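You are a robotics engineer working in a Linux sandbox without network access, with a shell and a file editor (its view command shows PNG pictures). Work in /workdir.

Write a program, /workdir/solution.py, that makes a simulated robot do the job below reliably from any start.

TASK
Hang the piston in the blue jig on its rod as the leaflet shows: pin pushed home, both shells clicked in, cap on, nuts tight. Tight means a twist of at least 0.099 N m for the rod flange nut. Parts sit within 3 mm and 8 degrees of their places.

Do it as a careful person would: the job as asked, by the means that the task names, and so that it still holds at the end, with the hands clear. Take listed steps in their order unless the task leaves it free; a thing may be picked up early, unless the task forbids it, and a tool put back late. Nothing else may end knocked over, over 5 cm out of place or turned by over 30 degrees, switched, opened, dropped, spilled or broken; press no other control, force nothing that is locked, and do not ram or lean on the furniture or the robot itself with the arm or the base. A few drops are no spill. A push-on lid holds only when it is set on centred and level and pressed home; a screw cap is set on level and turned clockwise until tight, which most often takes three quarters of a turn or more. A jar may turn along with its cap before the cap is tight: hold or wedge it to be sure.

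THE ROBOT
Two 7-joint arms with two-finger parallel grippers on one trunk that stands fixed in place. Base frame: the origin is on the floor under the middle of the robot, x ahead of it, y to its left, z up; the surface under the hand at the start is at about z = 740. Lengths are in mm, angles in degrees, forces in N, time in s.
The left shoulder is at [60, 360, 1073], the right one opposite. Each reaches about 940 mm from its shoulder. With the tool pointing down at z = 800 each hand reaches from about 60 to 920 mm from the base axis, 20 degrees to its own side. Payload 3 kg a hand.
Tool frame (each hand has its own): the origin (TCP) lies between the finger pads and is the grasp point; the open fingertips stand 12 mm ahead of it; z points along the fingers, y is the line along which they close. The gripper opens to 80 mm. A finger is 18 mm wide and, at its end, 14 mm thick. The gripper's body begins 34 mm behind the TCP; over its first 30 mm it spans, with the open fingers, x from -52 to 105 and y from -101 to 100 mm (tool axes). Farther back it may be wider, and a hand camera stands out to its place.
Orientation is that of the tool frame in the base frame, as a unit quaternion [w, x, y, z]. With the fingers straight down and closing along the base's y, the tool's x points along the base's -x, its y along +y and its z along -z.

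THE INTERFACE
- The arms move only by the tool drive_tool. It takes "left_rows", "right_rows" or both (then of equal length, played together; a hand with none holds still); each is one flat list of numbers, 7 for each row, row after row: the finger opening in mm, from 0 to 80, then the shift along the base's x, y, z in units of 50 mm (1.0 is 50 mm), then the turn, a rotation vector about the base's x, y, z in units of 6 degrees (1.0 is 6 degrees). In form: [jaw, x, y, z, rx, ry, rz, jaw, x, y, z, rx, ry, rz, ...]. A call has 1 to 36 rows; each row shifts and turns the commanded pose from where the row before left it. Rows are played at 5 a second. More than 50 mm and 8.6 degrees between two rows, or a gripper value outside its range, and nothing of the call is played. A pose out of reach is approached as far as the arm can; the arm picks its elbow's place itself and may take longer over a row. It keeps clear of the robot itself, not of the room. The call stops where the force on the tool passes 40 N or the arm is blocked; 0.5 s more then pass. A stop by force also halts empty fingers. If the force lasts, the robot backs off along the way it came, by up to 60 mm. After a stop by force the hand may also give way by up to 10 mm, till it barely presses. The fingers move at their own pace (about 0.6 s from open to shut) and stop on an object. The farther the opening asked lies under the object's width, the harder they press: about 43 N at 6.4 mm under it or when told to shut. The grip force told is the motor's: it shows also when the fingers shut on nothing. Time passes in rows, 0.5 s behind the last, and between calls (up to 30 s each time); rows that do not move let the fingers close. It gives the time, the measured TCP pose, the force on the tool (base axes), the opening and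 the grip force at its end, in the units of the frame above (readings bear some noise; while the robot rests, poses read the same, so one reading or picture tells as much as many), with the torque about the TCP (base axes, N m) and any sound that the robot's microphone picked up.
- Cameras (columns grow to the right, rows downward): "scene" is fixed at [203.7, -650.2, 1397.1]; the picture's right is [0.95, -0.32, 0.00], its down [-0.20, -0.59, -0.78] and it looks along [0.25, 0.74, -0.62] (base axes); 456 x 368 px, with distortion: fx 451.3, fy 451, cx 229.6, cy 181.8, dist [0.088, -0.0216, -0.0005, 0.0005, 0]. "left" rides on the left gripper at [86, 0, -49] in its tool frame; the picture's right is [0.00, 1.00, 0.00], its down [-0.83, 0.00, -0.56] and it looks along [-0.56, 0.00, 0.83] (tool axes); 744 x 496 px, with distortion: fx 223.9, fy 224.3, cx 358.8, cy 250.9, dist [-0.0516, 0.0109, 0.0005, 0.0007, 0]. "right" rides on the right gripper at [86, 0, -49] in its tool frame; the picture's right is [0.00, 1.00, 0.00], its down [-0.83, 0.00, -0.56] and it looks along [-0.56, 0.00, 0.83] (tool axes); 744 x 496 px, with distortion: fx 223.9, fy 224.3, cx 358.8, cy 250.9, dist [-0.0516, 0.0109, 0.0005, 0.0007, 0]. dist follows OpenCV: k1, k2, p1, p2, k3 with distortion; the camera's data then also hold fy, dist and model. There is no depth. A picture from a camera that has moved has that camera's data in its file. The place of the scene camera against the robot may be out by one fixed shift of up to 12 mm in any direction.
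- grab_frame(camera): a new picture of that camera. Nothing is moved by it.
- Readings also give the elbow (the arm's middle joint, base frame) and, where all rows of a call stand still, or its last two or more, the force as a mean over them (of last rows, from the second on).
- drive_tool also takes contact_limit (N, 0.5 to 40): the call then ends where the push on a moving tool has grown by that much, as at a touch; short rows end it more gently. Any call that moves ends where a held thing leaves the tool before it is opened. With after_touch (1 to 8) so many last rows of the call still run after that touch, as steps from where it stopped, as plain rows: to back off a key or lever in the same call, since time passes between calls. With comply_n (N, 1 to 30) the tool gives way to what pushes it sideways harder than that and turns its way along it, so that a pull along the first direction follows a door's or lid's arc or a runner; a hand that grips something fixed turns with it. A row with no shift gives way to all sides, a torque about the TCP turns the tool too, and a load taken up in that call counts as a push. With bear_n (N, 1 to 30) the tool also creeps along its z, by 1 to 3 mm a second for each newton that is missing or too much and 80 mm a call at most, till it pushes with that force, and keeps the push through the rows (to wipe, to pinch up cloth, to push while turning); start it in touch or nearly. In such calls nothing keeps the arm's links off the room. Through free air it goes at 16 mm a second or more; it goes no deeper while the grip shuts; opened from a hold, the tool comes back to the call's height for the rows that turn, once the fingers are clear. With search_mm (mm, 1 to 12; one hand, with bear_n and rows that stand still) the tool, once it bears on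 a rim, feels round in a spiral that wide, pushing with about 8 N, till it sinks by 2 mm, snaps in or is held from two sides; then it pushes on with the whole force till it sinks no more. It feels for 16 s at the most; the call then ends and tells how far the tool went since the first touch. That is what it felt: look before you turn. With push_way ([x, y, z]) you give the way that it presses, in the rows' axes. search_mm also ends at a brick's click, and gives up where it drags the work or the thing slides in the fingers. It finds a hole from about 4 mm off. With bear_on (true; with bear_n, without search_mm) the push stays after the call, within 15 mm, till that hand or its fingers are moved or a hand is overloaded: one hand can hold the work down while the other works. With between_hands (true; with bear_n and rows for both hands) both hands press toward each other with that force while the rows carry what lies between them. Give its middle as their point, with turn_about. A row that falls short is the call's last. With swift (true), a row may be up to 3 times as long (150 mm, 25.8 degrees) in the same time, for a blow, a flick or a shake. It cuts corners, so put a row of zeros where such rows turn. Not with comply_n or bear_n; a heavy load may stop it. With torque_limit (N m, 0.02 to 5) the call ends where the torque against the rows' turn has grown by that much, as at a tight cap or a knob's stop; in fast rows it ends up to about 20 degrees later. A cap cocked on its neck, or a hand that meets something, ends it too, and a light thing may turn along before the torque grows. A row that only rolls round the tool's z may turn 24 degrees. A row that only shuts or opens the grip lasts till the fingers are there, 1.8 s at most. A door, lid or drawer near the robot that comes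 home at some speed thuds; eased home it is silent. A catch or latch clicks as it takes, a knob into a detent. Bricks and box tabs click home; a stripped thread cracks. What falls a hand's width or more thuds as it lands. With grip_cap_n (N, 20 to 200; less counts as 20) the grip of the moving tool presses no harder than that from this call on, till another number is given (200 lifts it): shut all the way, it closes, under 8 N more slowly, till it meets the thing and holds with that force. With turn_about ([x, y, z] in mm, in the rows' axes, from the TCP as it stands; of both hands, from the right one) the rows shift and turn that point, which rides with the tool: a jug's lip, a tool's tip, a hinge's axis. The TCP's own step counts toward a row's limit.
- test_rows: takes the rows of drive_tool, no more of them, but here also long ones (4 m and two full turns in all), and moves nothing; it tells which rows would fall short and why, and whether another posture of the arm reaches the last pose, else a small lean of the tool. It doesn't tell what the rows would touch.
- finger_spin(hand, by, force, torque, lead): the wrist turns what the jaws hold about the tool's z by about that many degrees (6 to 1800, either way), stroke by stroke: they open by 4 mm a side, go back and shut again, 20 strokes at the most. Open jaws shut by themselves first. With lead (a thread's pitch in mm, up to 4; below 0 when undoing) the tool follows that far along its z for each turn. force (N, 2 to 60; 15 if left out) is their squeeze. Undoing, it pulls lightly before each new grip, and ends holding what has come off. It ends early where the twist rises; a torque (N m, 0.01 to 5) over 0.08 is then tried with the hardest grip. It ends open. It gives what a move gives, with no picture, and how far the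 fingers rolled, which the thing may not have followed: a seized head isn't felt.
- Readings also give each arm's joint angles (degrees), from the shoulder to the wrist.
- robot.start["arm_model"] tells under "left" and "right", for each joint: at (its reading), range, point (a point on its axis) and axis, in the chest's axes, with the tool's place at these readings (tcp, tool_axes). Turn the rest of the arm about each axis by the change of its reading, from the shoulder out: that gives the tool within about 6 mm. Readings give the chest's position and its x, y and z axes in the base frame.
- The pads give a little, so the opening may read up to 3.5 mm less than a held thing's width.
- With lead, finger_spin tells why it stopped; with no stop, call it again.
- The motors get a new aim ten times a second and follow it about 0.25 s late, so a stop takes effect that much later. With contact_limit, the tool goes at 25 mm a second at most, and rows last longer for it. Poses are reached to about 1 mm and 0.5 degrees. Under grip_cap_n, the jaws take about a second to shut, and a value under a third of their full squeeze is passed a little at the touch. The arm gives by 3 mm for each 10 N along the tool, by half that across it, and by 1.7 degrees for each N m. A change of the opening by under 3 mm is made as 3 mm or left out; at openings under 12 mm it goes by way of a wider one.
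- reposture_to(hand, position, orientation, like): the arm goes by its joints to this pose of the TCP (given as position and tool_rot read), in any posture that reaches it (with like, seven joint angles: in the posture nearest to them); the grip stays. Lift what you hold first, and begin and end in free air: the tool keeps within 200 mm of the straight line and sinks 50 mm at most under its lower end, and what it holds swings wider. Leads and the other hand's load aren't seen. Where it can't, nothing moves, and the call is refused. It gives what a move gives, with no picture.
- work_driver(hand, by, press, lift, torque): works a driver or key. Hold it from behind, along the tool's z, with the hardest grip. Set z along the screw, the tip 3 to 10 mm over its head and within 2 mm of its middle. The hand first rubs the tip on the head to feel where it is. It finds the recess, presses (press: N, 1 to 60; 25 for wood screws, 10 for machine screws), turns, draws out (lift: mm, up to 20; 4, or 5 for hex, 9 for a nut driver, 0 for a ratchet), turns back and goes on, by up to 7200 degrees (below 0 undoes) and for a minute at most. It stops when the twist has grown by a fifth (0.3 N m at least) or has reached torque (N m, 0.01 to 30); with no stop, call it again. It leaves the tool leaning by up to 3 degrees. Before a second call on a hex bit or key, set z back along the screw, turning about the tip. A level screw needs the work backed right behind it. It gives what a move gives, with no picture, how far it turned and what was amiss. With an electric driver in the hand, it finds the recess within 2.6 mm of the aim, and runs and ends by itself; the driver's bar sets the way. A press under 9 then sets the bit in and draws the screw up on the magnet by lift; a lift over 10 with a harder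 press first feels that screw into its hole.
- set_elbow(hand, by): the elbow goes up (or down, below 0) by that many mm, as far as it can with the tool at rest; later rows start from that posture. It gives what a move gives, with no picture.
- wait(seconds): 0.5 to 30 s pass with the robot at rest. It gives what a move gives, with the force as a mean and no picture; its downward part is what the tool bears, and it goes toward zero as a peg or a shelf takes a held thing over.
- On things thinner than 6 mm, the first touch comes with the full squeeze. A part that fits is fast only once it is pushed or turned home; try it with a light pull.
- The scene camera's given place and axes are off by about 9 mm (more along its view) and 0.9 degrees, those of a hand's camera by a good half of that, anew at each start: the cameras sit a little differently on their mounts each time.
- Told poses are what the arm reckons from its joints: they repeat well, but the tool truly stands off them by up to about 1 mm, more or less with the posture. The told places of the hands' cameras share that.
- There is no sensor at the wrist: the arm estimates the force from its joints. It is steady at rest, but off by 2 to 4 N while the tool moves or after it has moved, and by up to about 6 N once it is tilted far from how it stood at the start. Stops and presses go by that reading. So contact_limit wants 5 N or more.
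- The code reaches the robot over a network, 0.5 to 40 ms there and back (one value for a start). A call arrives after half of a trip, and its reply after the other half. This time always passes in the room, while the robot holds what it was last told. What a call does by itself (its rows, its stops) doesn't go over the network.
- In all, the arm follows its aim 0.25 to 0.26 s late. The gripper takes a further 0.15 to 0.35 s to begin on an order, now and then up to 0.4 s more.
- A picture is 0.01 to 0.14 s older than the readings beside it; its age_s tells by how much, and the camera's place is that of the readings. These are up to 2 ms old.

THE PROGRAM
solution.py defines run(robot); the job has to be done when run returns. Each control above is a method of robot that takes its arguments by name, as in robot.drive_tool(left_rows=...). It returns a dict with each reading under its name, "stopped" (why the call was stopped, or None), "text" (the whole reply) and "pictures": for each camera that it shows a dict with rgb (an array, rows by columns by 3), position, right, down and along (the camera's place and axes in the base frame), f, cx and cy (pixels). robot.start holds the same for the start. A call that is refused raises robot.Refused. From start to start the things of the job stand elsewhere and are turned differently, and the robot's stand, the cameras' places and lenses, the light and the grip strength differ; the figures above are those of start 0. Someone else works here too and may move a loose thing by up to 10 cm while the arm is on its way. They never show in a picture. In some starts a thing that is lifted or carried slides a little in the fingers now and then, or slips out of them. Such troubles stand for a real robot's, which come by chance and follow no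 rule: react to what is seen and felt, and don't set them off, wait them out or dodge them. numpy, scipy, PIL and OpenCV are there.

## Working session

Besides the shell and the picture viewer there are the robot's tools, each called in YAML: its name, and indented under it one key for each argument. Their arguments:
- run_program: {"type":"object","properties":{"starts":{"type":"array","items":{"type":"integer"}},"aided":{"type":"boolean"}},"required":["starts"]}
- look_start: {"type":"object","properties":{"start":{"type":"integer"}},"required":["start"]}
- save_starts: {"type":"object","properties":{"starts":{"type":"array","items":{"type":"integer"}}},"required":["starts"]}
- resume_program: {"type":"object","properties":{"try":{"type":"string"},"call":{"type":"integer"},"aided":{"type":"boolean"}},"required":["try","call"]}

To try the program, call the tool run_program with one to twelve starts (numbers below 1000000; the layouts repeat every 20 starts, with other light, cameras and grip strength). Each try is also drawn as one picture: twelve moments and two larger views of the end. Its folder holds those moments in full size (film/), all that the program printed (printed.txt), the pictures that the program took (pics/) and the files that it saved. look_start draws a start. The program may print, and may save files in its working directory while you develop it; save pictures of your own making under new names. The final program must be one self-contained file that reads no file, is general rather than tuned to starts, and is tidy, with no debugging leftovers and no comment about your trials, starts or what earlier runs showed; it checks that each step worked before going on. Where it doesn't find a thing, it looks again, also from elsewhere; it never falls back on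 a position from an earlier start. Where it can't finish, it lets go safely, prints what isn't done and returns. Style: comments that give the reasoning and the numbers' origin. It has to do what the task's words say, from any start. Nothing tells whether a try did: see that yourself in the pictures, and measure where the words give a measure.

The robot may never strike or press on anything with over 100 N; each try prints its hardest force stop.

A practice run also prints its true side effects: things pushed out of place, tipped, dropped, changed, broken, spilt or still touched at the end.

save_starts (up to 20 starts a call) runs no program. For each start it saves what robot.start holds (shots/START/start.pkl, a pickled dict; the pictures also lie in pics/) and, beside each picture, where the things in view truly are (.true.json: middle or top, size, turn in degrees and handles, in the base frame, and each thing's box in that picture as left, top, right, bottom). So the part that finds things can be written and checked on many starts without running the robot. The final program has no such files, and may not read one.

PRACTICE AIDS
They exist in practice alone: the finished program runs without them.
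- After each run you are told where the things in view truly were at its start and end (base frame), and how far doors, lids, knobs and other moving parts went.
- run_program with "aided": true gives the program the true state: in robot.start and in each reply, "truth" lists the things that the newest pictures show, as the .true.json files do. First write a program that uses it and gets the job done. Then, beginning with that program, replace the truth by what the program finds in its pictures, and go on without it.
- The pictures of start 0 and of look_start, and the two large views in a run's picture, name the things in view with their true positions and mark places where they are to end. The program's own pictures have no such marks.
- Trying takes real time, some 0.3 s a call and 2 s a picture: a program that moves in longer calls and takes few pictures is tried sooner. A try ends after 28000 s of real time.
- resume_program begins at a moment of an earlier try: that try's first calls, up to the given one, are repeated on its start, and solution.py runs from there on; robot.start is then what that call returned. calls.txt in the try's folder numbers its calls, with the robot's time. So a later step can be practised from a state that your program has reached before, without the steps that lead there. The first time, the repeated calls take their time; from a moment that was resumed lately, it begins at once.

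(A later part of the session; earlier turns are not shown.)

```bash
cd /workdir && cat src/h_hands.py
```

```text
# ---------------------------------------------------------------------------------------------
# Both arms among the things: getting about, looking, picking up and putting down
# ---------------------------------------------------------------------------------------------

UP = np.array([0, 0, STAND_OFF])
MARGIN = 18.0       # room kept on long moves, whose exact way is the robot's own choice

# The jaws may come at a hemmed-in part askew (degrees) and off centre (mm): as they close, they
# push it straight and into their middle.
SQUARE_ON = [(0, 0)]
ANY_WAY = list(product((0, -15, 15, -30, 30), (0, -14, 14, -28, 28)))

Option = namedtuple("Option", "cost arm index tool opened posture")
# What is still to pay from each way of lying; and, for each arm, from each grip by fitting the
# part or by putting it down. `ready` tells of a pose on the bench whether that is the goal.
Route = namedtuple("Route", "to_go finals after ready")


def with_camera_at(point, yaw, tilt):
    """The tool pose that puts the camera there, the tool tilted forward by `tilt`."""
    return pose(point) @ rz(yaw) @ ry(tilt) @ DOWN @ shift(-86, 0, 49)


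def raised(T, z):
    return shift(0, 0, max(z - T[2, 3], 0)) @ T


class Hands:
    def __init__(self, robot, scene):
        readings, self.sounds = dict(robot.start), []
        self.arms = [Arm(robot, side, readings, self.sounds) for side in ("left", "right")]
        self.scene = scene
        self.chosen, self.failed = None, []     # options that led to a setback are shunned

    # ----- choosing among tool poses -----

    def efforts(self, arms, room, tools, shut, opened, way=UP):
        """For each arm, how hard it is to work at each pose (inf: impossible), and the postures.

        The hand needs room there, back along its z, along `way`, and up from the ends of both.
        """
        shut, opened = (np.broadcast_to(x, len(tools)) for x in (shut, opened))
        clear = np.where(hand_height(tools, opened) - room.floor >= TIGHTEST, FAR, 0)
        back = tools @ shift(0, 0, -STAND_OFF)
        tests = [(tools, STAND_OFF), (pose(way / 2) @ tools, 0)] + [
            (shift(0, 0, h) @ end, 0) for end in (pose(way) @ tools, back)
            for h in (0, 30, 60, 100, 150)]
        for poses, swept in tests:
            i = np.flatnonzero(clear >= TIGHTEST)
            clear[i] = np.minimum(clear[i], room.for_hand(poses[i], shut[i], opened[i], swept))
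        result = {}
        for arm in arms:
            cost, postures = np.full(len(tools), np.inf), np.zeros((len(tools), 7))
            # Far over on the other side an arm would meet the parked one.
            i = np.flatnonzero((clear >= TIGHTEST) & (arm.sign * tools[:, 1, 3] > -230))
            if len(i):
                q, strain = arm.chain.reach(tools[i])
                above, there = arm.chain.inverse(pose(UP) @ back[i], q, 12, ease=False)
                free = there & (room.for_balls(*arm.chain.balls(q)) > 10)
                strain = (2 * strain + arm.chain.strain(above)[0]) / 3
                cost[i], postures[i] = np.where(free, strain + 5 * np.exp(-clear[i] / 5), np.inf), q
            for failure in self.failed:
                if failure.arm is arm:
                    cost += [3 * (np.max(gap(T, failure.tool)) < 10) for T in tools]
            result[arm] = cost, postures
        return result

    def easiest(self, room, tools, costs, shut, opened, way=UP):
        """The cheapest option, or None. `costs` has each pose's own cost for each arm."""
        shut, opened = (np.broadcast_to(x, len(tools)) for x in (shut, opened))
        costs = {arm: np.broadcast_to(cost, len(tools)) + 0.4 * arm.parked
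                 for arm, cost in costs.items()}
        untried, best = np.min(list(costs.values()), 0), None
        untried[hand_height(tools, opened) - room.floor < TIGHTEST] = np.inf
        while untried.min() + 1 < (best.cost if best else np.inf):
            i = np.flatnonzero(untried < untried.min() + 2)
            untried[i] = np.inf
            for arm, (effort, postures) in self.efforts(costs, room, tools[i], shut[i], opened[i],
                                                        way).items():
                total = effort + costs[arm][i]
                k = total.argmin()
                if total[k] < (best.cost if best else np.inf):
                    best = Option(total[k], arm, i[k], tools[i[k]], opened[i[k]], postures[k])
        return best

    def choose(self, purpose, *arguments):
        self.chosen = self.easiest(*arguments)
        if self.chosen is None:
            raise Setback(f"there is no room to {purpose}")
        return self.chosen

    # ----- getting about -----

    def hop(self, arm, goal, posture):
        """Go straight if the goal is near, else up, across by the joints, and down again."""
        room, start, chain = self.scene.room(), arm.aim, arm.chain
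        levels = np.arange(min(start[2, 3], goal[2, 3]), 1220, 25)
        ups, overs = (np.array([raised(T, z) for z in levels]) for T in (start, goal))
        if posture is None:
            posture = chain.reach(goal[None])[0][0]
        q_ups, up = chain.inverse(ups, np.tile(arm.joints, (len(levels), 1)), 25, ease=False)
        q_overs, over = chain.inverse(overs, np.tile(posture, (len(levels), 1)), 25, ease=False)
        ends = arm.clearance(room, np.array([start, goal]))
        if (np.abs(q_overs[0] - arm.joints).max() < 35
                and arm.clearance(room, between(start, goal)) > min(8, ends - 1)):
            arm.glide(goal)
            return True
        for k in np.flatnonzero(up & over):
            stops = chain.course(q_ups[k], q_overs[k])
            q = np.vstack([spaced(a, b, 4) for a, b in zip(stops, stops[1:])])
            if (room.for_balls(*chain.balls(q)).min() > 10
                    and arm.clearance(room, chain.forward(q)[0]) > MARGIN):
                if ups[k][2, 3] > start[2, 3]:
                    arm.glide(ups[k])
                tools = [*chain.forward(stops)[0][1:-1], overs[k]]
                if not all(arm.swing(tool, q) for tool, q in zip(tools, stops[1:])):
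                    return False
                if overs[k][2, 3] > goal[2, 3]:
                    arm.glide(goal)
                return True
        return False

    def travel(self, arm, goal, posture=None):
        """Bring the arm to a free pose; the other one makes way."""
        for other in self.arms:
            if other is not arm:
                self.park(other)
        self.move(arm, goal, posture)
        arm.parked = False

    def move(self, arm, goal, posture=None):
        arm.parked = False
        neutral = shift(420, arm.sign * 200, 1080) @ DOWN
        if not (self.hop(arm, goal, posture)
                or self.hop(arm, neutral, None) and self.hop(arm, goal, posture)):
            raise Setback(f"there is no clear way for the {arm.side} arm")

    def park(self, arm):
        if not arm.parked:
            self.move(arm, shift(300, arm.sign * 660, 990) @ DOWN)
            arm.parked = True

    # ----- looking -----

    def inspect(self, arm, near, posture, point):
        """Come to the pose by way of one that sees the point from beside; look from both."""
        room = self.scene.room()
        asides = np.array([shift(0, 0, h) @ pose(point) @ rz(a) @ pose(-point) @ near
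                           for h in (10, 35, 70) for a in (40, -40, 25, -25)])
        q, there = arm.chain.inverse(asides, np.tile(posture, (len(asides), 1)), 25, ease=False)
        there &= room.for_balls(*arm.chain.balls(q)) > 10
        stops = [(near, posture)]
        for aside, its_posture in zip(asides[there], q[there]):
            if arm.clearance(room, between(pose(4 * UP) @ aside, aside, 25)) > 10:
                stops.insert(0, (aside, its_posture))
                break
        views = []
        for stop in stops:
            self.travel(arm, *stop)
            views.append(arm.look())
        return views

    def survey(self):
        """Pictures of the whole work place, five with each hand, from over the tallest things."""
        views = []
        for arm, dy in zip(self.arms, (0, -60)):    # more of the parts lie to the right
            arm.set_jaw(80)
            for x, y, z, yaw, tilt in ((-110, 50, 280, 0, 20), (-110, 200, 280, 0, 20),
                                       (20, 210, 280, -60, 20), (20, 70, 290, -110, 25),
                                       (-20, 110, 280, -30, 0)):
                point = self.scene.beside_jig(x, arm.sign * y + dy, z)
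                point[0] = min(point[0], 690)       # farther out the arm cannot rise from there
                self.travel(arm, with_camera_at(point, arm.sign * yaw, tilt))
                views.append(arm.look())
        return views

    def look_around(self, point):
        """Pictures of a place on the bench from three sides, as near as there is room for."""
        views, point = [], np.r_[point[:2], self.scene.floor + 10]
        for heading in (0, 75, -75):
            tools, costs = [], []
            for off, tilt, distance in product((0, -25, 25), (5, 25), (190, 250, 320)):
                aimed = with_camera_at(point, heading + off, tilt)
                along = aimed[:3, :3] @ (-0.56, 0, 0.83)
                tools.append(pose(-distance * along) @ aimed)
                costs.append(distance / 60 + abs(off) / 30)
            option = self.easiest(self.scene.room(), np.array(tools),
                                  dict.fromkeys(self.arms, costs), 80, 80)
            if option:
                option.arm.set_jaw(80)
                self.travel(option.arm, option.tool, option.posture)
                views.append(option.arm.look())
        return views

    def find(self, part):
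        """Look for a lost part: round where it was lost, and then all over the work place."""
        if part.body is None and part.last is not None:
            views = self.look_around(part.last)
            if views:
                self.scene.locate(part, views, part.last, (150, 150))
        if part.body is None:
            self.scene.take_stock(self.survey())
        if part.body is None:
            self.scene.decoys.clear()
            raise Setback(f"the {part.name} was not found")

    def confirm(self, part, views):
        """Find the part again in near pictures; someone may have moved it by up to 100 mm."""
        body, middle = part.body, part.middle
        if not any(self.scene.locate(part, views, middle, (half, half)) for half in (25, 130)):
            self.scene.decoys.append(body)
            part.lose()
            raise Setback(f"the {part.name} is no longer where it was seen")

    def check_grip(self, arm, view):
        """Fit the held part anew: it can slide and turn between the pads, but not across them."""
        slides = [(x, 0, z, 0, 0, 0) for r in (3.5, 7) for x, z in arc(r, 0, 135, 4)]
        body = refit(arm.part.body, [view], self.scene.bodies(arm.part.body),
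                     [*slides, (0, 0, 0, 0, 10, 0), (0, 0, 0, 0, 20, 0)])
        if body.score > DOUBTFUL:
            arm.part.body = body

    # ----- picking up and putting down -----

    def best_grip(self, part, T, route, ways=SQUARE_ON, stay=None):
        """The cheapest way to take the part from the pose T; better still near the pose `stay`."""
        kind, room = part.kind, self.scene.room(part.body)
        itself = Room(-np.inf, [Body(part.solid, T)])
        skin = apply(T, part.solid.skin[::3])
        onward = {arm: np.minimum(route.finals[arm], route.after) for arm in self.arms}
        usable = np.isfinite(np.min(list(onward.values()), 0)) & kind.off_bench(
            shift(0, 0, -room.floor) @ T, kind.slack)
        choices = []
        for k, (askew, off) in product(np.flatnonzero(usable), ways):
            square = T @ kind.grips[k]
            tool = pose(square[:3, 3], rz(askew) @ square) @ shift(0, off, 0)
            opened = kind.width[k] + kind.slack + 2 * abs(off) + abs(askew) / 3
            extra = 0
            if askew or off:
                pushed = apply(tool @ inv(square), skin)
                if (opened > 80 or itself.for_hand(tool[None], opened, opened, STAND_OFF)[0] < 3
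                        or room.tree.query(pushed, distance_upper_bound=3)[0].min() < 3):
                    continue
                extra = 3 + (abs(askew) + abs(off)) / 8
            choices.append((k, tool, opened, MOVE + kind.cost[k] + extra))
        if not choices:
            return None
        index, tools, opened, cost = map(np.array, zip(*choices))
        costs = {arm: cost + onward[arm][index] for arm in self.arms}
        if stay:
            costs[stay.arm] -= [1.5 * (np.max(gap(tool, stay.tool)) < 14) for tool in tools]
        option = self.easiest(room, tools, costs, kind.width[index], opened)
        return option and option._replace(index=index[option.index])

    def approach(self, part, route):
        """Stand off the part, ready to grip it, if there is room; near pictures may change that."""
        if self.best_grip(part, part.body.T, route, ANY_WAY) is None:
            self.confirm(part, self.look_around(part.middle))
        before = None
        for _ in range(4):
            option = self.chosen = self.best_grip(part, part.body.T, route, ANY_WAY, before)
            if option is None:
                return None
            option.arm.set_jaw(option.opened)
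            if before and before.arm is option.arm and np.max(gap(option.tool, before.tool)) < 15:
                return option
            before, stand_off = option, option.tool @ shift(0, 0, -STAND_OFF)
            self.confirm(part, self.inspect(option.arm, stand_off, option.posture, part.middle))
        raise Setback(f"the pictures of the {part.name} disagree")

    def drag(self, part, route):
        """Draw a part that cannot be gripped 60 mm along the bench, under one open fingertip."""
        T, room = part.body.T, self.scene.room(part.body)
        skin = apply(T, part.solid.skin)
        top, points = skin[skin[:, 2] > skin[:, 2].max() - 1], []
        while len(top):
            patch = norm(top - top[0]) < 16
            points.append(top[patch].mean(0))
            top = top[~patch]
        # A leaning finger bears with the lower edge of its tip, whose middle is 47 mm off the TCP.
        tools = np.array([pose(point) @ rz(yaw) @ ry(180 + lean)
                          @ shift(7 * np.sign(lean), side, -12.2 - 0.03 * abs(lean))
                          for point in points for yaw in range(0, 360, 20)
                          for lean in (0, -18, 18, 35) for side in (-47, 47)])
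        costs = np.repeat(norm(np.array(points) - part.middle) / 20, len(tools) // len(points))
        least = min(room.tree.query(skin)[0].min(), 3) - 0.5

        def hardship(way):
            then = self.best_grip(part, pose(way) @ T, route)
            return then.cost if then else 200 - room.tree.query(part.middle + way + UP)[0]

        ways = [way for way in np.c_[circle(60, n=16), np.zeros(16)]
                if self.scene.on_bench(part.middle + way)
                and room.tree.query(skin + spaced(0 * way, way, 6)[:, None])[0].min() > least]
        for way in sorted(ways, key=hardship):
            option = self.easiest(room, tools, dict.fromkeys(self.arms, costs), 80, 80, way)
            if option:
                break
        else:
            raise Setback(f"there is no room to take the {part.name}")
        self.chosen, arm, before = option, option.arm, part.middle
        arm.set_jaw(80)
        stand_off = option.tool @ shift(0, 0, -STAND_OFF)
        self.confirm(part, self.inspect(arm, stand_off, option.posture, before))
        if norm(part.middle - before) < 6:
            goal = pose(part.middle - before) @ option.tool
            arm.way_out = stand_off
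            arm.creep(shift(0, 0, 3) @ goal)
            if arm.creep(shift(0, 0, -5) @ goal, step=1):
                part.lose(pose(way))
                arm.way_out = pose(way + UP) @ goal
                arm.line(pose(way) @ arm.aim, 5)
            arm.withdraw()

    def pick(self, part, option):
        arm, width = option.arm, part.kind.width[option.index]
        arm.way_out = option.tool @ shift(0, 0, -STAND_OFF)
        arm.glide(arm.way_out)
        arm.creep(option.tool)
        if gap(arm.tool, option.tool)[0] > 3:
            raise Setback(f"the fingers met something on their way to the {part.name}")
        arm.set_jaw(0)
        # The pads give, so the opening may read up to 3.5 mm less than the part's width.
        if not max(width - 4, 0.4) < arm.width < width + 2.5:
            arm.set_jaw(option.opened)
            raise Setback(f"the fingers missed the {part.name}")
        # The closing pads have centred and squared the part; the rest of the miss stays.
        grip = part.kind.grips[option.index]
        miss = inv(arm.tool) @ part.body.T @ grip
        held = shift(miss[0, 3], 0, miss[2, 3]) @ ry(turn_of(miss)[1]) @ inv(grip)
        part.body = Body(part.solid, held, (2, 0.3, 2, 0.3, 5, 0.3), pivot=grip[:3, 3], held=True)
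        arm.part, arm.held_width = part, arm.width
        arm.way_out = pose(UP) @ arm.aim
        arm.withdraw()

    def spots(self, part, near):
        """Free places on the bench, the roomy and near ones first."""
        grid = np.array([self.scene.beside_jig(x, y) for x in range(-170, 111, 20)
                         for y in range(-290, 216, 20)])
        points = self.scene.room().points
        free = cKDTree(points[:, :2]).query(grid[:, :2])[0]
        free -= norm(part.solid.a - part.solid.middle).max()
        cost = norm((grid - near)[:, :2]) / 150 + 4 * np.exp(-free / 35)
        cost[free < 15] = np.inf
        while np.isfinite(cost.min()):
            spot = grid[cost.argmin()]
            cost[norm(grid - spot) < 55] = np.inf
            yield spot

    def plan_drop(self, arm, route):
        """Where and how to let the held part go, so that it can be taken well from there."""
        part, room, best = arm.part, self.scene.room(), None
        opened = arm.width + LET_GO
        ways = [(route.to_go[k] + cost, T @ twin, rest, height)
                for k, rest in enumerate(part.kind.rests) for T, height, cost in rest.drops
                for twin in part.kind.twins]
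        over_bench = hand_height(np.array([way[1] for way in ways]) @ inv(part.body.T), opened)
        # A part that has slid in the fingers may have to be let go a little over the bench.
        lifts = np.maximum(TIGHTEST + 0.1 - over_bench, 0)
        costs = np.array([way[0] for way in ways]) + 4 * np.maximum(lifts - 2, 0)
        for way in np.argsort(costs)[:4]:
            _, T, rest, height = ways[way]
            for count, spot in enumerate(islice(self.spots(part, arm.tool[:3, 3]), 10)):
                if best and best[0] < costs[way] + 4 + 0.7 * count:
                    break
                places = np.array([pose(spot) @ rz(yaw) for yaw in range(0, 360, 20)])
                poses = places @ shift(0, 0, lifts[way]) @ T
                tools = poses @ inv(part.body.T)
                effort, postures = self.efforts([arm], room, tools, arm.width, opened)[arm]
                for k in np.argsort(effort)[:min(5, np.isfinite(effort).sum())]:
                    lies = places[k] @ rest.T
                    then = None if route.ready(lies) else self.best_grip(part, lies, route)
                    total = effort[k] + 0.3 * count + costs[way] - ways[way][0] + (
                        0 if route.ready(lies) else then.cost if then else 100)
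                    if not best or total < best[0]:
                        option = Option(total, arm, k, tools[k], opened, postures[k])
                        best = total, option, poses[k], part.lying(lies, rest.prior), height
        if not best:
            raise Setback(f"there is no room to put the {part.name} down")
        return best[1:]

    def put_down(self, arm):
        part = arm.part
        self.chosen, drop, lying, height = self.plan_drop(arm, part.route)
        self.travel(arm, pose(UP) @ self.chosen.tool, self.chosen.posture)
        self.check_grip(arm, arm.look())
        goal = drop @ inv(part.body.T)
        arm.way_out = pose(UP) @ goal
        arm.glide(pose(UP * 0.6) @ goal)
        # A part that is to stand on the bench is taken 4 mm on, slowly, till it is felt to.
        if not arm.creep(shift(0, 0, 0 if height else 4) @ goal) and not height:
            arm.creep(shift(0, 0, -4) @ goal, step=1)
        self.let_go(arm, lying)

    def let_go(self, arm, body):
        arm.part.body, arm.part = body, None
        arm.set_jaw(arm.width + LET_GO)
        arm.way_out = arm.aim @ shift(0, 0, -STAND_OFF)
        arm.withdraw()

    def fetch(self, part, route, done):
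        """Shift and turn the part till `done` says so, or an arm holds it by a grip to fit it."""
        part.route = route
        for _ in range(8):
            self.find(part)
            if done():
                return None
            option = self.approach(part, route)
            if done():
                return None
            if option is None:
                self.drag(part, route)
                continue
            self.pick(part, option)
            if route.finals[option.arm][option.index] < route.after[option.index]:
                return option.arm
            self.put_down(option.arm)
        raise Setback(f"the {part.name} would not lie as it should")

    def recover(self):
        """Get the hands free and empty after a setback."""
        if self.chosen:
            self.failed.append(self.chosen)
        for arm in self.arms:
            arm.withdraw()
            if arm.part:
                self.put_down(arm)
```

```bash
cd /workdir && cat src/i_job.py; cat dev/wrap.py; cat dev/l.py
```

```text
# ---------------------------------------------------------------------------------------------
# The job
# ---------------------------------------------------------------------------------------------

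TRIES = 12          # for each step
PITCH = 1.25        # of the studs' M8 thread
BIG_END = shift(0, 0, ROD_LENGTH)
HOLLOW = 11.2       # this deep in a shell, the corners of shut fingertips are 4 mm over it
RING = np.vstack([circle(1.3, n=6), circle(2.5, n=10)])     # the holes take a miss of about 1 mm


class Seat:
    """A part's place: its pose T in the frame of a host, and the way out of it from there.

    Along that way the part meets a rim at `rim` if it is off centre; it is fed in down to
    `stop`, and is in from `enough`. From the rim it is tried again at the shifts `tries`. Once
    it is let go it lies in one of the poses `lies` (from its place), most likely the first.
    """

    def __init__(self, host, T, rim, stop, enough, way=(0, 0, 1), tries=RING, lies=(np.eye(4),)):
        self.host, self.T, self.rim, self.stop, self.enough = host, T, rim, stop, enough
        self.own_way, self.free, self.lies = np.array(way, float), rim + 12, lies
        across = np.eye(3)[self.own_way == 0]
        self.tries = np.vstack([(0, 0), *tries]) @ across

    @property
    def way(self):
        return (self.host.T @ self.T)[:3, :3] @ self.own_way

    def at(self, distance):
        return pose(self.way * distance) @ self.host.T @ self.T

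    def landings(self, part):
        return [Body(part.solid, self.at(0) @ T, SEATED, self.at(0)) for T in self.lies]

    def holds(self, part):
        if part.body is None or part.body.held:
            return False
        off = inv(self.at(0)) @ part.body.T
        out = off[:3, 3] @ self.own_way
        upright = np.max(part.kind.twins[:, :3, :3] @ self.own_way @ off[:3, :3].T @ self.own_way)
        return norm(off[:3, 3] - out * self.own_way) < 4 and out < self.enough + 2 and upright > 0.6


class Job:
    def __init__(self, robot):
        self.rod, self.cap = Part("rod", ROD_KIND), Part("cap", CAP_KIND)
        self.pin = Part("pin", PIN_KIND)
        self.copper = Part("copper shell", SHELL_KIND, copper=True)
        self.silver = Part("silver shell", SHELL_KIND, copper=False)
        self.nuts = [Part("first nut", NUT_KIND), Part("second nut", NUT_KIND)]
        # Large parts are looked for first, since their edges would mislead the search for small.
        self.scene = Scene([self.rod, self.cap, self.pin, self.copper, self.silver, *self.nuts])
        self.hands = Hands(robot, self.scene)
        self.steps = [
            ("find the jig and the parts", self.look_over),
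            ("stand the rod in the piston", self.fit_rod),
            ("push the pin home", self.fit_pin),
            ("click the copper shell into the rod", self.fit_copper),
            ("click the silver shell into the cap", self.fit_silver),
            ("put the cap on", self.fit_cap),
            ("tighten the first nut", lambda: self.fit_nut(self.nuts[0], -STUD_Y)),
            ("turn the piston square again", self.square_up),
            ("tighten the second nut", lambda: self.fit_nut(self.nuts[1], STUD_Y)),
            ("turn the piston square again", self.square_up),
            ("take the hands clear", self.stand_back),
        ]

    def run(self):
        for k, (_, step) in enumerate(self.steps):
            if not self.attempt(step):
                self.attempt(self.stand_back)
                print("Not done:", "; ".join(name for name, _ in self.steps[k:-1]) or "hands clear")
                return
        print("Done: pin home, both shells clicked in, cap on, both nuts tight.")

    def attempt(self, step):
        self.hands.failed.clear()
        self.hands.sounds.clear()
        for tried in range(TRIES):
            try:
                if tried:
                    self.hands.recover()
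                step()
                return True
            except Setback as setback:
                print(f"Setback: {setback}")
        return False

    # ----- what all parts have in common -----

    def route_to(self, part, seat):
        """What it costs to reach the seat with each grip and arm, and so from each way of lying."""
        kind, finals = part.kind, {}
        i = np.flatnonzero(kind.final)
        efforts = self.hands.efforts(
            self.hands.arms, self.scene.room(part.body), seat.at(max(seat.stop, 0)) @ kind.grips[i],
            kind.width[i], kind.width[i] + LET_GO, seat.way * (seat.free - max(seat.stop, 0)))
        for arm, (effort, _) in efforts.items():
            costs = np.full(len(kind.grips), np.inf)
            costs[i] = effort
            finals[arm] = kind.any_twin(costs)
        to_go, after = kind.route(np.min(list(finals.values()), 0))
        if not np.isfinite(to_go).any():
            self.hands.failed.clear()
            raise Setback(f"there is no room to fit the {part.name}")
        return Route(to_go, finals, after, lambda T: False)

    def sight(self, host, views):
        """Fit the host anew, from the posture in which the hand will work on it."""
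        found = refit(host, views, self.scene.bodies(host), NUDGES[:3])
        if found.score < DOUBTFUL:
            if host is self.cap.body:
                self.cap.lose()
            raise Setback("the work is not as it was left")
        host.T = found.T

    def bring(self, part, seat):
        """Bring the part into its seat. Returns the arm that holds it (None if it lay there)."""
        hands = self.hands
        part.seat = seat
        if seat.holds(part):
            return None
        arm = hands.fetch(part, self.route_to(part, seat), lambda: seat.holds(part))
        if arm is None:
            return None
        twins, lowest = part.kind.twins, max(seat.stop, 0)
        option = hands.choose(f"fit the {part.name}", self.scene.room(),
                              seat.at(lowest) @ twins @ inv(part.body.T), {arm: 0}, arm.width,
                              arm.width + LET_GO, seat.way * (seat.free - lowest))

        def tool_at(distance):
            return seat.at(distance) @ twins[option.index] @ inv(part.body.T)

        def is_in():
            return (arm.tool[:3, 3] - tool_at(0)[:3, 3]) @ seat.way < seat.enough

        views = hands.inspect(arm, tool_at(seat.free), option.posture, seat.at(seat.rim)[:3, 3])
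        hands.check_grip(arm, views[-1])
        self.sight(seat.host, views)
        arm.way_out = tool_at(seat.free)
        arm.glide(arm.way_out)
        for aside in seat.tries @ seat.at(0)[:3, :3].T:
            arm.creep(pose(aside) @ tool_at(seat.rim + 3))
            # The arm stops 0.25 s late: slowly over the rim, lest the part turn in the fingers.
            if not arm.creep(pose(aside) @ tool_at(max(seat.rim - 5, seat.stop)), 6, step=1):
                arm.creep(pose(aside) @ tool_at(seat.stop), step=2.5)
            if is_in():
                return arm
        raise Setback(f"the {part.name} would not go in")

    def place(self, part, seat):
        """Bring the part into its seat and leave it there."""
        arm = self.bring(part, seat)
        if arm:
            self.hands.let_go(arm, seat.landings(part)[0])
        return arm

    def bear_on(self, purpose, host, tools, opening, way, without=None):
        """Bring an empty hand, seeing the host on the way, to `way` off one of these tool poses.

        The poses are in the host's frame. Returns the arm and its pose, in the base frame.
        """
        option = self.hands.choose(purpose, self.scene.room(without), host.T @ np.array(tools),
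                                   dict.fromkeys(self.hands.arms, 0), opening, opening, way)
        arm = option.arm
        arm.set_jaw(opening)
        self.sight(host, self.hands.inspect(arm, pose(way) @ option.tool, option.posture,
                                            option.tool[:3, 3]))
        goal = host.T @ tools[option.index]
        arm.way_out = pose(way) @ goal
        arm.glide(arm.way_out)
        return arm, goal

    # ----- the steps -----

    def look_over(self):
        scene, hands = self.scene, self.hands
        for arm in hands.arms:
            arm.glide(raised(arm.aim, scene.floor + 70))
            arm.set_jaw(80)
            arm.mount.T = mount_from_pads(arm.look())
        for arm, y in zip(hands.arms * 2, (80, -80, 280, -280)):
            hands.travel(arm, with_camera_at((520, y, 1170), 0, 20))
            if scene.find_jig(arm.look()):
                views = hands.survey()
                if scene.calibrate(views):
                    scene.take_stock(views)
                    return
        raise Setback("the jig was not found")

    def fit_rod(self):
        # The small end comes to stand on the piston's floor, its bore 0.5 mm under the piston's.
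        piston = self.scene.fixed["piston"]
        arm = self.place(self.rod, Seat(piston, shift(0, 0, -0.5), rim=29, stop=-4, enough=2.5,
                                        tries=[(x, 0) for x in (1.5, -1.5, 3, -3, 4.5, -4.5)]))
        rod = Body(ROD, piston.T, (1, 1, 0.3, 0.3, 0.3, 2), piston.T, BIG_END[:3, 3])
        if arm:
            rod = refit(rod, [arm.look()], self.scene.bodies(self.rod.body))
            if rod.score < DOUBTFUL:
                self.rod.lose()
                raise Setback("the rod does not stand in the piston")
        self.scene.loose.remove(self.rod)
        self.scene.fixed["rod"] = rod

    def fit_pin(self):
        # The fingers can carry the pin to 21 mm from home, where it is well into the small end.
        piston = self.scene.fixed["piston"]
        seat = Seat(piston, np.eye(4), rim=58, stop=21, enough=25, way=(-1, 0, 0),
                    lies=[shift(-out, 0, 0) for out in (21, 28, 35, 42)])
        self.place(self.pin, seat)
        # Home is 2 mm inside the boss. The edge of one finger's tip fits into the bore.
        opening, short = 28, 5
        tools = [shift(-PIN_LENGTH / 2 - short, 0, 0) @ ry(lean) @ TIP_EDGE
                 @ shift(0, side * (opening / 2 + 6.5), 0)
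                 for lean in (153, 148) for side in (1, -1)]
        arm, goal = self.bear_on("push the pin", piston, tools, opening, seat.way * 35,
                                 self.pin.body)
        for force in (12, 25):
            arm.creep(pose(-seat.way * (short + 6)) @ goal, force, step=2)
            left = (arm.tool[:3, 3] - goal[:3, 3]) @ seat.way + short
            if left < 1.5:
                break
        arm.withdraw()
        if left > 2.5:
            raise Setback("the pin sticks")
        self.scene.loose.remove(self.pin)

    def press_tools(self, T):
        """Shut fingertips in a shell's hollow: upright, or tilted to pass under the studs."""
        tools = [DOWN @ shift(0, 0, -12.2)] + [
            shift(2, 0, 0) @ ry(-130) @ TIP_EDGE @ rz(camera) for camera in (0, 180)]
        return np.array([T @ shift(0, 0, -HOLLOW) @ rz(side) @ tool
                         for side in (0, 180) for tool in tools])

    def shell_seat(self, host, T, rim):
        # The shell is let go 7.5 mm high, with the fingertips just over the joint face.
        return Seat(host, T, rim, stop=7.5, enough=11.5, tries=circle(1.5, n=4),
                    lies=[shift(0, 0, 1) @ rx(roll) for roll in (0, 20, -20, 40, -40)])

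    def click_in(self, shell, seat):
        def clicked():
            return any("snap" in sound for sound in self.hands.sounds)

        if not clicked():
            self.place(shell, seat)
        if not clicked():
            arm, goal = self.bear_on(f"press the {shell.name}", seat.host,
                                     self.press_tools(seat.T), 0, UP, shell.body)
            # A shell that lies rolled in its seat cannot click. So the fingertips, spread to
            # cover both its ends, first press these down flush with the joint face.
            arm.set_jaw(19)
            for force in (10, 18):
                arm.creep(shift(0, 0, HOLLOW - 1) @ goal, force, step=2.5)
            arm.glide(shift(0, 0, HOLLOW + 4) @ goal)
            arm.set_jaw(0)
            for force in (12, 22, 30, 38):
                if not clicked():
                    arm.creep(shift(0, 0, -22) @ goal, force, step=2)
            arm.withdraw()
        if not clicked():
            shell.lose()
            raise Setback(f"the {shell.name} did not click")
        self.scene.loose.remove(shell)

    def fit_copper(self):
        rod = self.scene.fixed["rod"]
        self.click_in(self.copper, self.shell_seat(rod, BIG_END, rim=STUD_LENGTH + 10))
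        rod.solid = rod.solid.joined(SHELL, BIG_END[:3, 3])

    def fit_silver(self):
        cap, hands = self.cap, self.hands

        def ready(T):
            """The cap lies bore up on the bench, with room to lay the shell in and to press it."""
            if T[2, 2] > -0.995 or T[2, 3] > self.scene.floor + CAP_HEIGHT + 2:
                return False
            room = self.scene.room(cap.body, self.silver.body)
            laying = shift(0, 0, 7.5) @ T @ rx(180) @ SHELL_KIND.grips[:4]
            options = [hands.easiest(room, tools, dict.fromkeys(hands.arms, 0), 0, 30)
                       for tools in (laying, self.press_tools(T @ rx(180)))]
            return all(option and option.cost < 4.5 for option in options)

        to_go, after = CAP_KIND.route(np.inf, home=BORE_UP)
        never = dict.fromkeys(hands.arms, np.full(len(after), np.inf))
        hands.fetch(cap, Route(to_go, never, after, ready), lambda: ready(cap.body.T))
        self.click_in(self.silver, self.shell_seat(cap.body, rx(180), rim=SADDLE))
        cap.solid = cap.body.solid = CAP.joined(shell_solid(-1))

    def fit_cap(self):
        rod = self.scene.fixed["rod"]
        self.place(self.cap, Seat(rod, BIG_END, rim=STUD_LENGTH, stop=-4, enough=2.5))
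        self.scene.loose.remove(self.cap)
        rod.solid = rod.solid.joined(self.cap.solid, BIG_END[:3, 3])

    def fit_nut(self, nut, y):
        # The nut slips 3.5 mm over the stud's end, 7 mm over the cap, before the thread takes.
        rod = self.scene.fixed["rod"]
        T = BIG_END @ shift(0, y, CAP_HEIGHT)
        seat = Seat(rod, T, rim=STUD_LENGTH - CAP_HEIGHT, stop=3, enough=8.8,
                    lies=[shift(0, 0, z) for z in (7, 3.5, 0)])
        arm = self.bring(nut, seat)
        if arm:
            nut.body, arm.part = Body(NUT, arm.tool @ nut.body.T, SEATED, seat.at(0)), None
        else:
            height = (inv(seat.at(0)) @ nut.body.T)[2, 3]
            tools = T @ shift(0, 0, height) @ NUT_KIND.grips[NUT_KIND.final]
            arm, goal = self.bear_on("turn the nut", rod, tools, 24, UP / 2, nut.body)
            arm.creep(goal)
        grip = inv(nut.body.T) @ arm.tool
        for torque in (0.125, 0.125, 0.11, 0.105):
            stopped = arm.call("finger_spin", hand=arm.side, by=1440, torque=torque, lead=PITCH)
            arm.aim, arm.jaw = arm.tool, arm.width
            nut.body.T = arm.tool @ inv(grip)
            if stopped:
                break
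        height = (inv(seat.at(0)) @ nut.body.T)[2, 3]
        arm.set_jaw(24)
        arm.way_out = pose(UP) @ arm.aim
        arm.withdraw()
        if "torque asked for" not in stopped or height > 3:
            nut.lose()
            raise Setback(f"the {nut.name} is not tight ({stopped})")
        self.scene.loose.remove(nut)
        rod.solid = rod.solid.joined(NUT, T[:3, 3])

    def square_up(self):
        """Tightening turns the work till the rod meets the posts. Flat pads turn it back."""
        rod, jig = self.scene.fixed["rod"], self.scene.fixed["jig"]
        tools = [BIG_END @ shift(0, 0, CAP_HEIGHT + 3) @ rz(side) @ DOWN for side in (90, -90)]
        arm, goal = self.bear_on("turn the piston back", rod, tools, 40, UP)
        back = rz(-turn_of(inv(jig.T) @ rod.T)[2])
        goal = pose(goal[:3, 3], back @ goal)
        if arm.creep(goal):
            raise Setback("the fingers met the cap")
        arm.set_jaw(0)
        arm.set_jaw(40)
        arm.withdraw()
        rod.T = rod.T @ back

    def stand_back(self):
        self.hands.recover()
        for arm in self.hands.arms:
            self.hands.park(arm)


def run(robot):
    Job(robot).run()


# ======== dev logging (not part of the final program) ========
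import pickle, time, functools, traceback
np.set_printoptions(suppress=True, precision=1, linewidth=200)
_LOG = open('log.txt', 'w'); _S = {'call': 0, 'truth': {}, 'depth': 0, 'n': 0, 't': 0}
def log(*a): print(' ' * _S['depth'] + ' '.join(str(x) for x in a), file=_LOG, flush=True)
def _p(T): return '%s' % T[:3, 3].round(1).tolist()
def _tilt(T): return 'tilt %.0f yaw %.0f' % (angle(T[:3, 2], (0, 0, -1)), np.degrees(np.arctan2(-T[1, 0], -T[0, 0])))
_NAMES = {'rod': 'connecting rod', 'cap': 'rod cap', 'pin': 'wrist pin', 'copper shell': 'copper bearing shell', 'silver shell': 'silver bearing shell', 'first nut': 'nut', 'second nut': 'nut', 'piston': 'piston'}
def _true(name, p):
    c = [t for t in _S['truth'] if t['name'].endswith(_NAMES[name])]
    if not c: return ''
    t = min(c, key=lambda t: norm(np.array(t['centre']) - p))
    return 'TRUE-est %s tilt %s yaw %s' % ((np.array(t['centre']) - p).round(1).tolist(), t['tilt'], t['yaw'])
def _mid(b): return (b.solid.skin.min(0) + b.solid.skin.max(0)) / 2
def _wrap(cls, name, after=None, before=None):
    f = getattr(cls, name)
    @functools.wraps(f)
    def g(*a, **k):
        if before: log(before(*a, **k))
        _S['depth'] += bool(before); t = time.process_time()
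        try: r = f(*a, **k)
        finally: _S['depth'] -= bool(before)
        if after:
            x = after(r, *a, **k); dt = time.process_time() - t
            if x: log(x, '(cpu %.0fs)' % dt if dt > 2 else '')
        return r
    setattr(cls, name, g)
_call = Arm.call
def _call2(self, control, **k):
    _S['call'] += 1; err = ''
    try: err = x = _call(self, control, **k); err = x * x.startswith('refused'); return x
    except Setback as e: err = 'SETBACK ' + str(e); raise
    finally:
        r = self.readings; h = self.side
        opt = {a: b for a, b in k.items() if not a.endswith('_rows') and a not in ('hand', 'position', 'orientation', 'like', 'push_way')}
        extra = {a: r.pop(a) for a in list(r) if not a.startswith(('left', 'right', 'chest', 'text', 'pictures', 'stopped', 'truth', 'time', 'stops so', 'arm_model'))}
        log('#%d t%.0f %s %s%s' % (_S['call'], r['time'], h[0], control[:5], opt or ''), _p(self.tool), 'w', self.width, 'F', r[h + '_wrist_force'], 'J', self.joints.round().astype(int).tolist(),
            ('like %s' % np.round(k['like']).astype(int).tolist()) if 'like' in k and np.abs(self.joints - k['like']).max() > 5 else '', (r['stopped'] or '')[:(50 if 'as much as' in (r['stopped'] or '') else 300)], extra or '', err)
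Arm.call = _call2
class _Robot:
    def __init__(s, r): s.r = r; s.start = r.start; s.Refused = r.Refused
    def __getattr__(s, n): return getattr(s.r, n)
    def grab_frame(s, **k):
        x = s.r.grab_frame(**k); _S['call'] += 1; _S['truth'] = x.get('truth', []); _S['pic'] = x['pictures'][k['camera']]; return x
_look = Arm.look
def _look2(self):
    v = _look(self); _S['n'] += 1; v.n = _S['n']
    cv2.imwrite('v%03d.jpg' % v.n, _S['pic']['rgb'][:, :, ::-1], [1, 98, cv2.IMWRITE_JPEG_SAMPLING_FACTOR, cv2.IMWRITE_JPEG_SAMPLING_FACTOR_444])
    pickle.dump(dict(pic={k: x for k, x in _S['pic'].items() if k != 'rgb'}, tool=v.tool, opening=v.opening, mount=self.mount.T, side=self.side, truth=_S['truth']), open('v%03d.pkl' % v.n, 'wb'))
    log('view', v.n); return v
Arm.look = _look2
def _dump(tag, views, bodies, scene):
    names = {id(b): n for n, b in scene.fixed.items()}; names.update({id(p.body): p.name for p in scene.loose})
    def pack(b): return (names.get(id(b), '?'), b.T, b.held, [(p.axis, p.lo, p.hi, p.loops, p.drawn, p.floor) for p in b.solid.prisms], b.solid.lines, b.prior, b.frame, b.pivot)
    pickle.dump(dict(views=[v.n for v in views], bodies=[pack(b) for b in bodies if b], others=[pack(b) for b in scene.bodies(*bodies)]), open('s%03d_%s.pkl' % (views[-1].n, tag.replace(' ', '_')), 'wb'))
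def _located(r, self, part, views, centre, half):
    _dump('loc_' + part.name, views, [part.body], self)
    if not r: return 'locate %s half %s: NONE %s' % (part.name, half, _true(part.name, np.array(centre)))
    b = part.body; m = apply(b.T, _mid(b))
    return 'locate %s half %s: %s up %s score %.2f %s %s' % (part.name, half, m.round(1).tolist(), b.T[2, :3].round(2).tolist(), b.score, 'LEAN' * bool(b.prior[2] == 5), _true(part.name, m))
_wrap(Scene, 'locate', _located)
_wrap(Scene, 'calibrate', lambda r, s, v: 'calibrate %s jig %s piston %s %.2f %.2f mounts %s' % (r, _p(s.fixed['jig'].T), _p(s.fixed['piston'].T), s.fixed['jig'].score, s.fixed['piston'].score, [x.mount.offset() for x in (v[0], v[-1])]))
_wrap(Scene, 'find_fixtures', lambda r, s, v: 'fixtures %s' % [(n, _p(b.T), round(b.score, 2)) for n, b in s.fixed.items() if n in ('leaflet', 'tray', 'board')])
_refit = refit
def refit(body, views, screens, nudges=(), masks=None):
    b = _refit(body, views, screens, nudges, masks)
    if masks: return b
    d = inv(body.T) @ b.T
    T = b.placed(views[-1]); nm = {id(PISTON): 'piston', id(ROD): 'rod', id(CAP): 'cap', id(PIN): 'pin', id(NUT): 'first nut'}.get(id(b.solid), 'rod' if len(b.solid.prisms) > 7 else 'cap' if len(b.solid.prisms) == 2 else 'copper shell')
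    mid = {'rod': (0, 0, 68.5), 'piston': (0, 0, -4)}.get(nm, _mid(b)); m = apply(T, mid)
    if nm == 'copper shell': nm = min(('copper shell', 'silver shell'), key=lambda n: min([norm(np.array(t['centre']) - m) for t in _S['truth'] if t['name'].endswith(_NAMES[n])] + [999]))
    log('refit', nm, 'held' * b.held, 'score %.2f' % b.score, 'moved', (apply(b.T, b.pivot) - apply(body.T, body.pivot)).round(1).tolist(), turn_of(b.T @ inv(body.T)).round(1).tolist(), 'at', m.round(1).tolist(), _true(nm, m))
    _dump('refit_' + nm + '_held' * b.held, views, [b, body], _S['scene']); return b
for _n in ('survey', 'look_around', 'recover'): _wrap(Hands, _n, before=lambda *a, n=_n: n.upper())
_wrap(Hands, 'pick', before=lambda s, p, o: 'PICK %s %s grip %d open %.0f cost %.1f %s %s' % (p.name, o.arm.side, o.index // len(p.kind.twins), o.opened, o.cost, _p(o.tool), _tilt(o.tool)))
_wrap(Hands, 'approach', before=lambda s, p, r: 'APPROACH %s to_go %s' % (p.name, r.to_go))
_wrap(Hands, 'drag', before=lambda s, p, r: 'DRAG %s' % p.name)
_wrap(Hands, 'put_down', before=lambda s, a: 'PUT DOWN %s' % a.part.name)
_wrap(Hands, 'plan_drop', lambda r, *a: 'drop cost %.1f at %s tool %s up %s' % (r[0].cost, _p(r[1]), _tilt(r[0].tool), r[2].T[2, :3].round(2).tolist()))
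_wrap(Hands, 'choose', lambda r, s, p, *a: 'CHOSE to %s: %s #%d cost %.1f %s %s' % (p, r.arm.side, r.index, r.cost, _p(r.tool), _tilt(r.tool)))
_wrap(Hands, 'hop', lambda r, s, a, g, q: None if r else 'HOP FAILED to %s %s' % (_p(g), _tilt(g)))
for _n in ('look_over', 'fit_rod', 'fit_pin', 'fit_copper', 'fit_silver', 'fit_cap', 'fit_nut', 'square_up', 'stand_back'): _wrap(Job, _n, before=lambda *a, n=_n: '=== ' + n)
_print = print
def print(*a, **k):
    _print(*a, **k)
    if 'file' not in k: log('PRINT', *a)
def run(robot):
    job = Job(_Robot(robot)); _S['scene'] = job.scene; t = time.process_time()
    if STEPS: job.steps = job.steps[:STEPS] + job.steps[-1:]
    try: job.run()
    except Exception: print(traceback.format_exc()[-700:])
    print('calls %d views %d time %.0f cpu %.0f' % (_S['call'], _S['n'], job.hands.arms[0].readings['time'], time.process_time() - t))
STEPS = 0
# l.py RUN FROM [TO] [nth]: compact log; env J=1 joints, A=1 all moves
import sys,re,glob,os
L=open(sorted(glob.glob(f'/workdir/runs/{sys.argv[1]}*/log.txt'))[0]).read().splitlines()
a=sys.argv[2] if len(sys.argv)>2 else ''; b=sys.argv[3] if len(sys.argv)>3 else ''
i=[k for k,l in enumerate(L) if re.search(a,l)][int(sys.argv[4]) if len(sys.argv)>4 else 0]
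j=next((k for k in range(i+1,len(L)) if b and re.search(b,L[k])),len(L)-1)
out=[]
for l in L[i:j+1]:
    if re.match(r' *view \d+$',l): continue
    l=l.replace(', ',',').rstrip()
    if not os.environ.get('J'): l=re.sub(r' J \[[^]]*\]','',l); l=re.sub(r' like \[[^]]*\]','',l)
    l=re.sub(r'stopped in row (\d+) \((left|right) hand\): the force on the t?o?o?( |$)',r'T\1 ',l)
    l=re.sub(r"\{'contact_limit': ([0-9.]+)\}",lambda m:'<%g>'%float(m[1]),l)
    l=l.replace('(the readings are from after the stop); the commanded pose is now the measured one','').replace('TRUE-est','err').replace('score ','sc').replace('.0,',',').replace('.0]',']').replace('-0,','0,').replace('-0]','0]')
    l=re.sub(r' F \[[^]]*\]( +T\d+ *| *| J .*)$',r'\1',l).rstrip(); l=re.sub(r' \(cpu \d+s\)','',l); l=re.sub(r' t\d+ ',' ',l)
    if not os.environ.get('A') and re.match(r' *#\d+ . (repos|drive) \[[^]]*\] w [0-9.]+( J \[[^]]*\])?$',l) and not (out and 'PICK' in out[-2 if len(out)>1 else -1] and '<8>' in out[-1]): continue
    out.append(re.sub(r'(?<=\S)  +',' ',l)[:int(os.environ.get('W',200))])
k=0
while k<len(out):
    n=k
    while n<len(out) and re.search(r'drive<[68]>',out[n]): n+=1
    if n-k>7: print(*out[k:k+2],'   ... %d more'%(n-k-5),*out[n-3:n],sep='\n'); k=n
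    else: print(out[k]); k+=1
```

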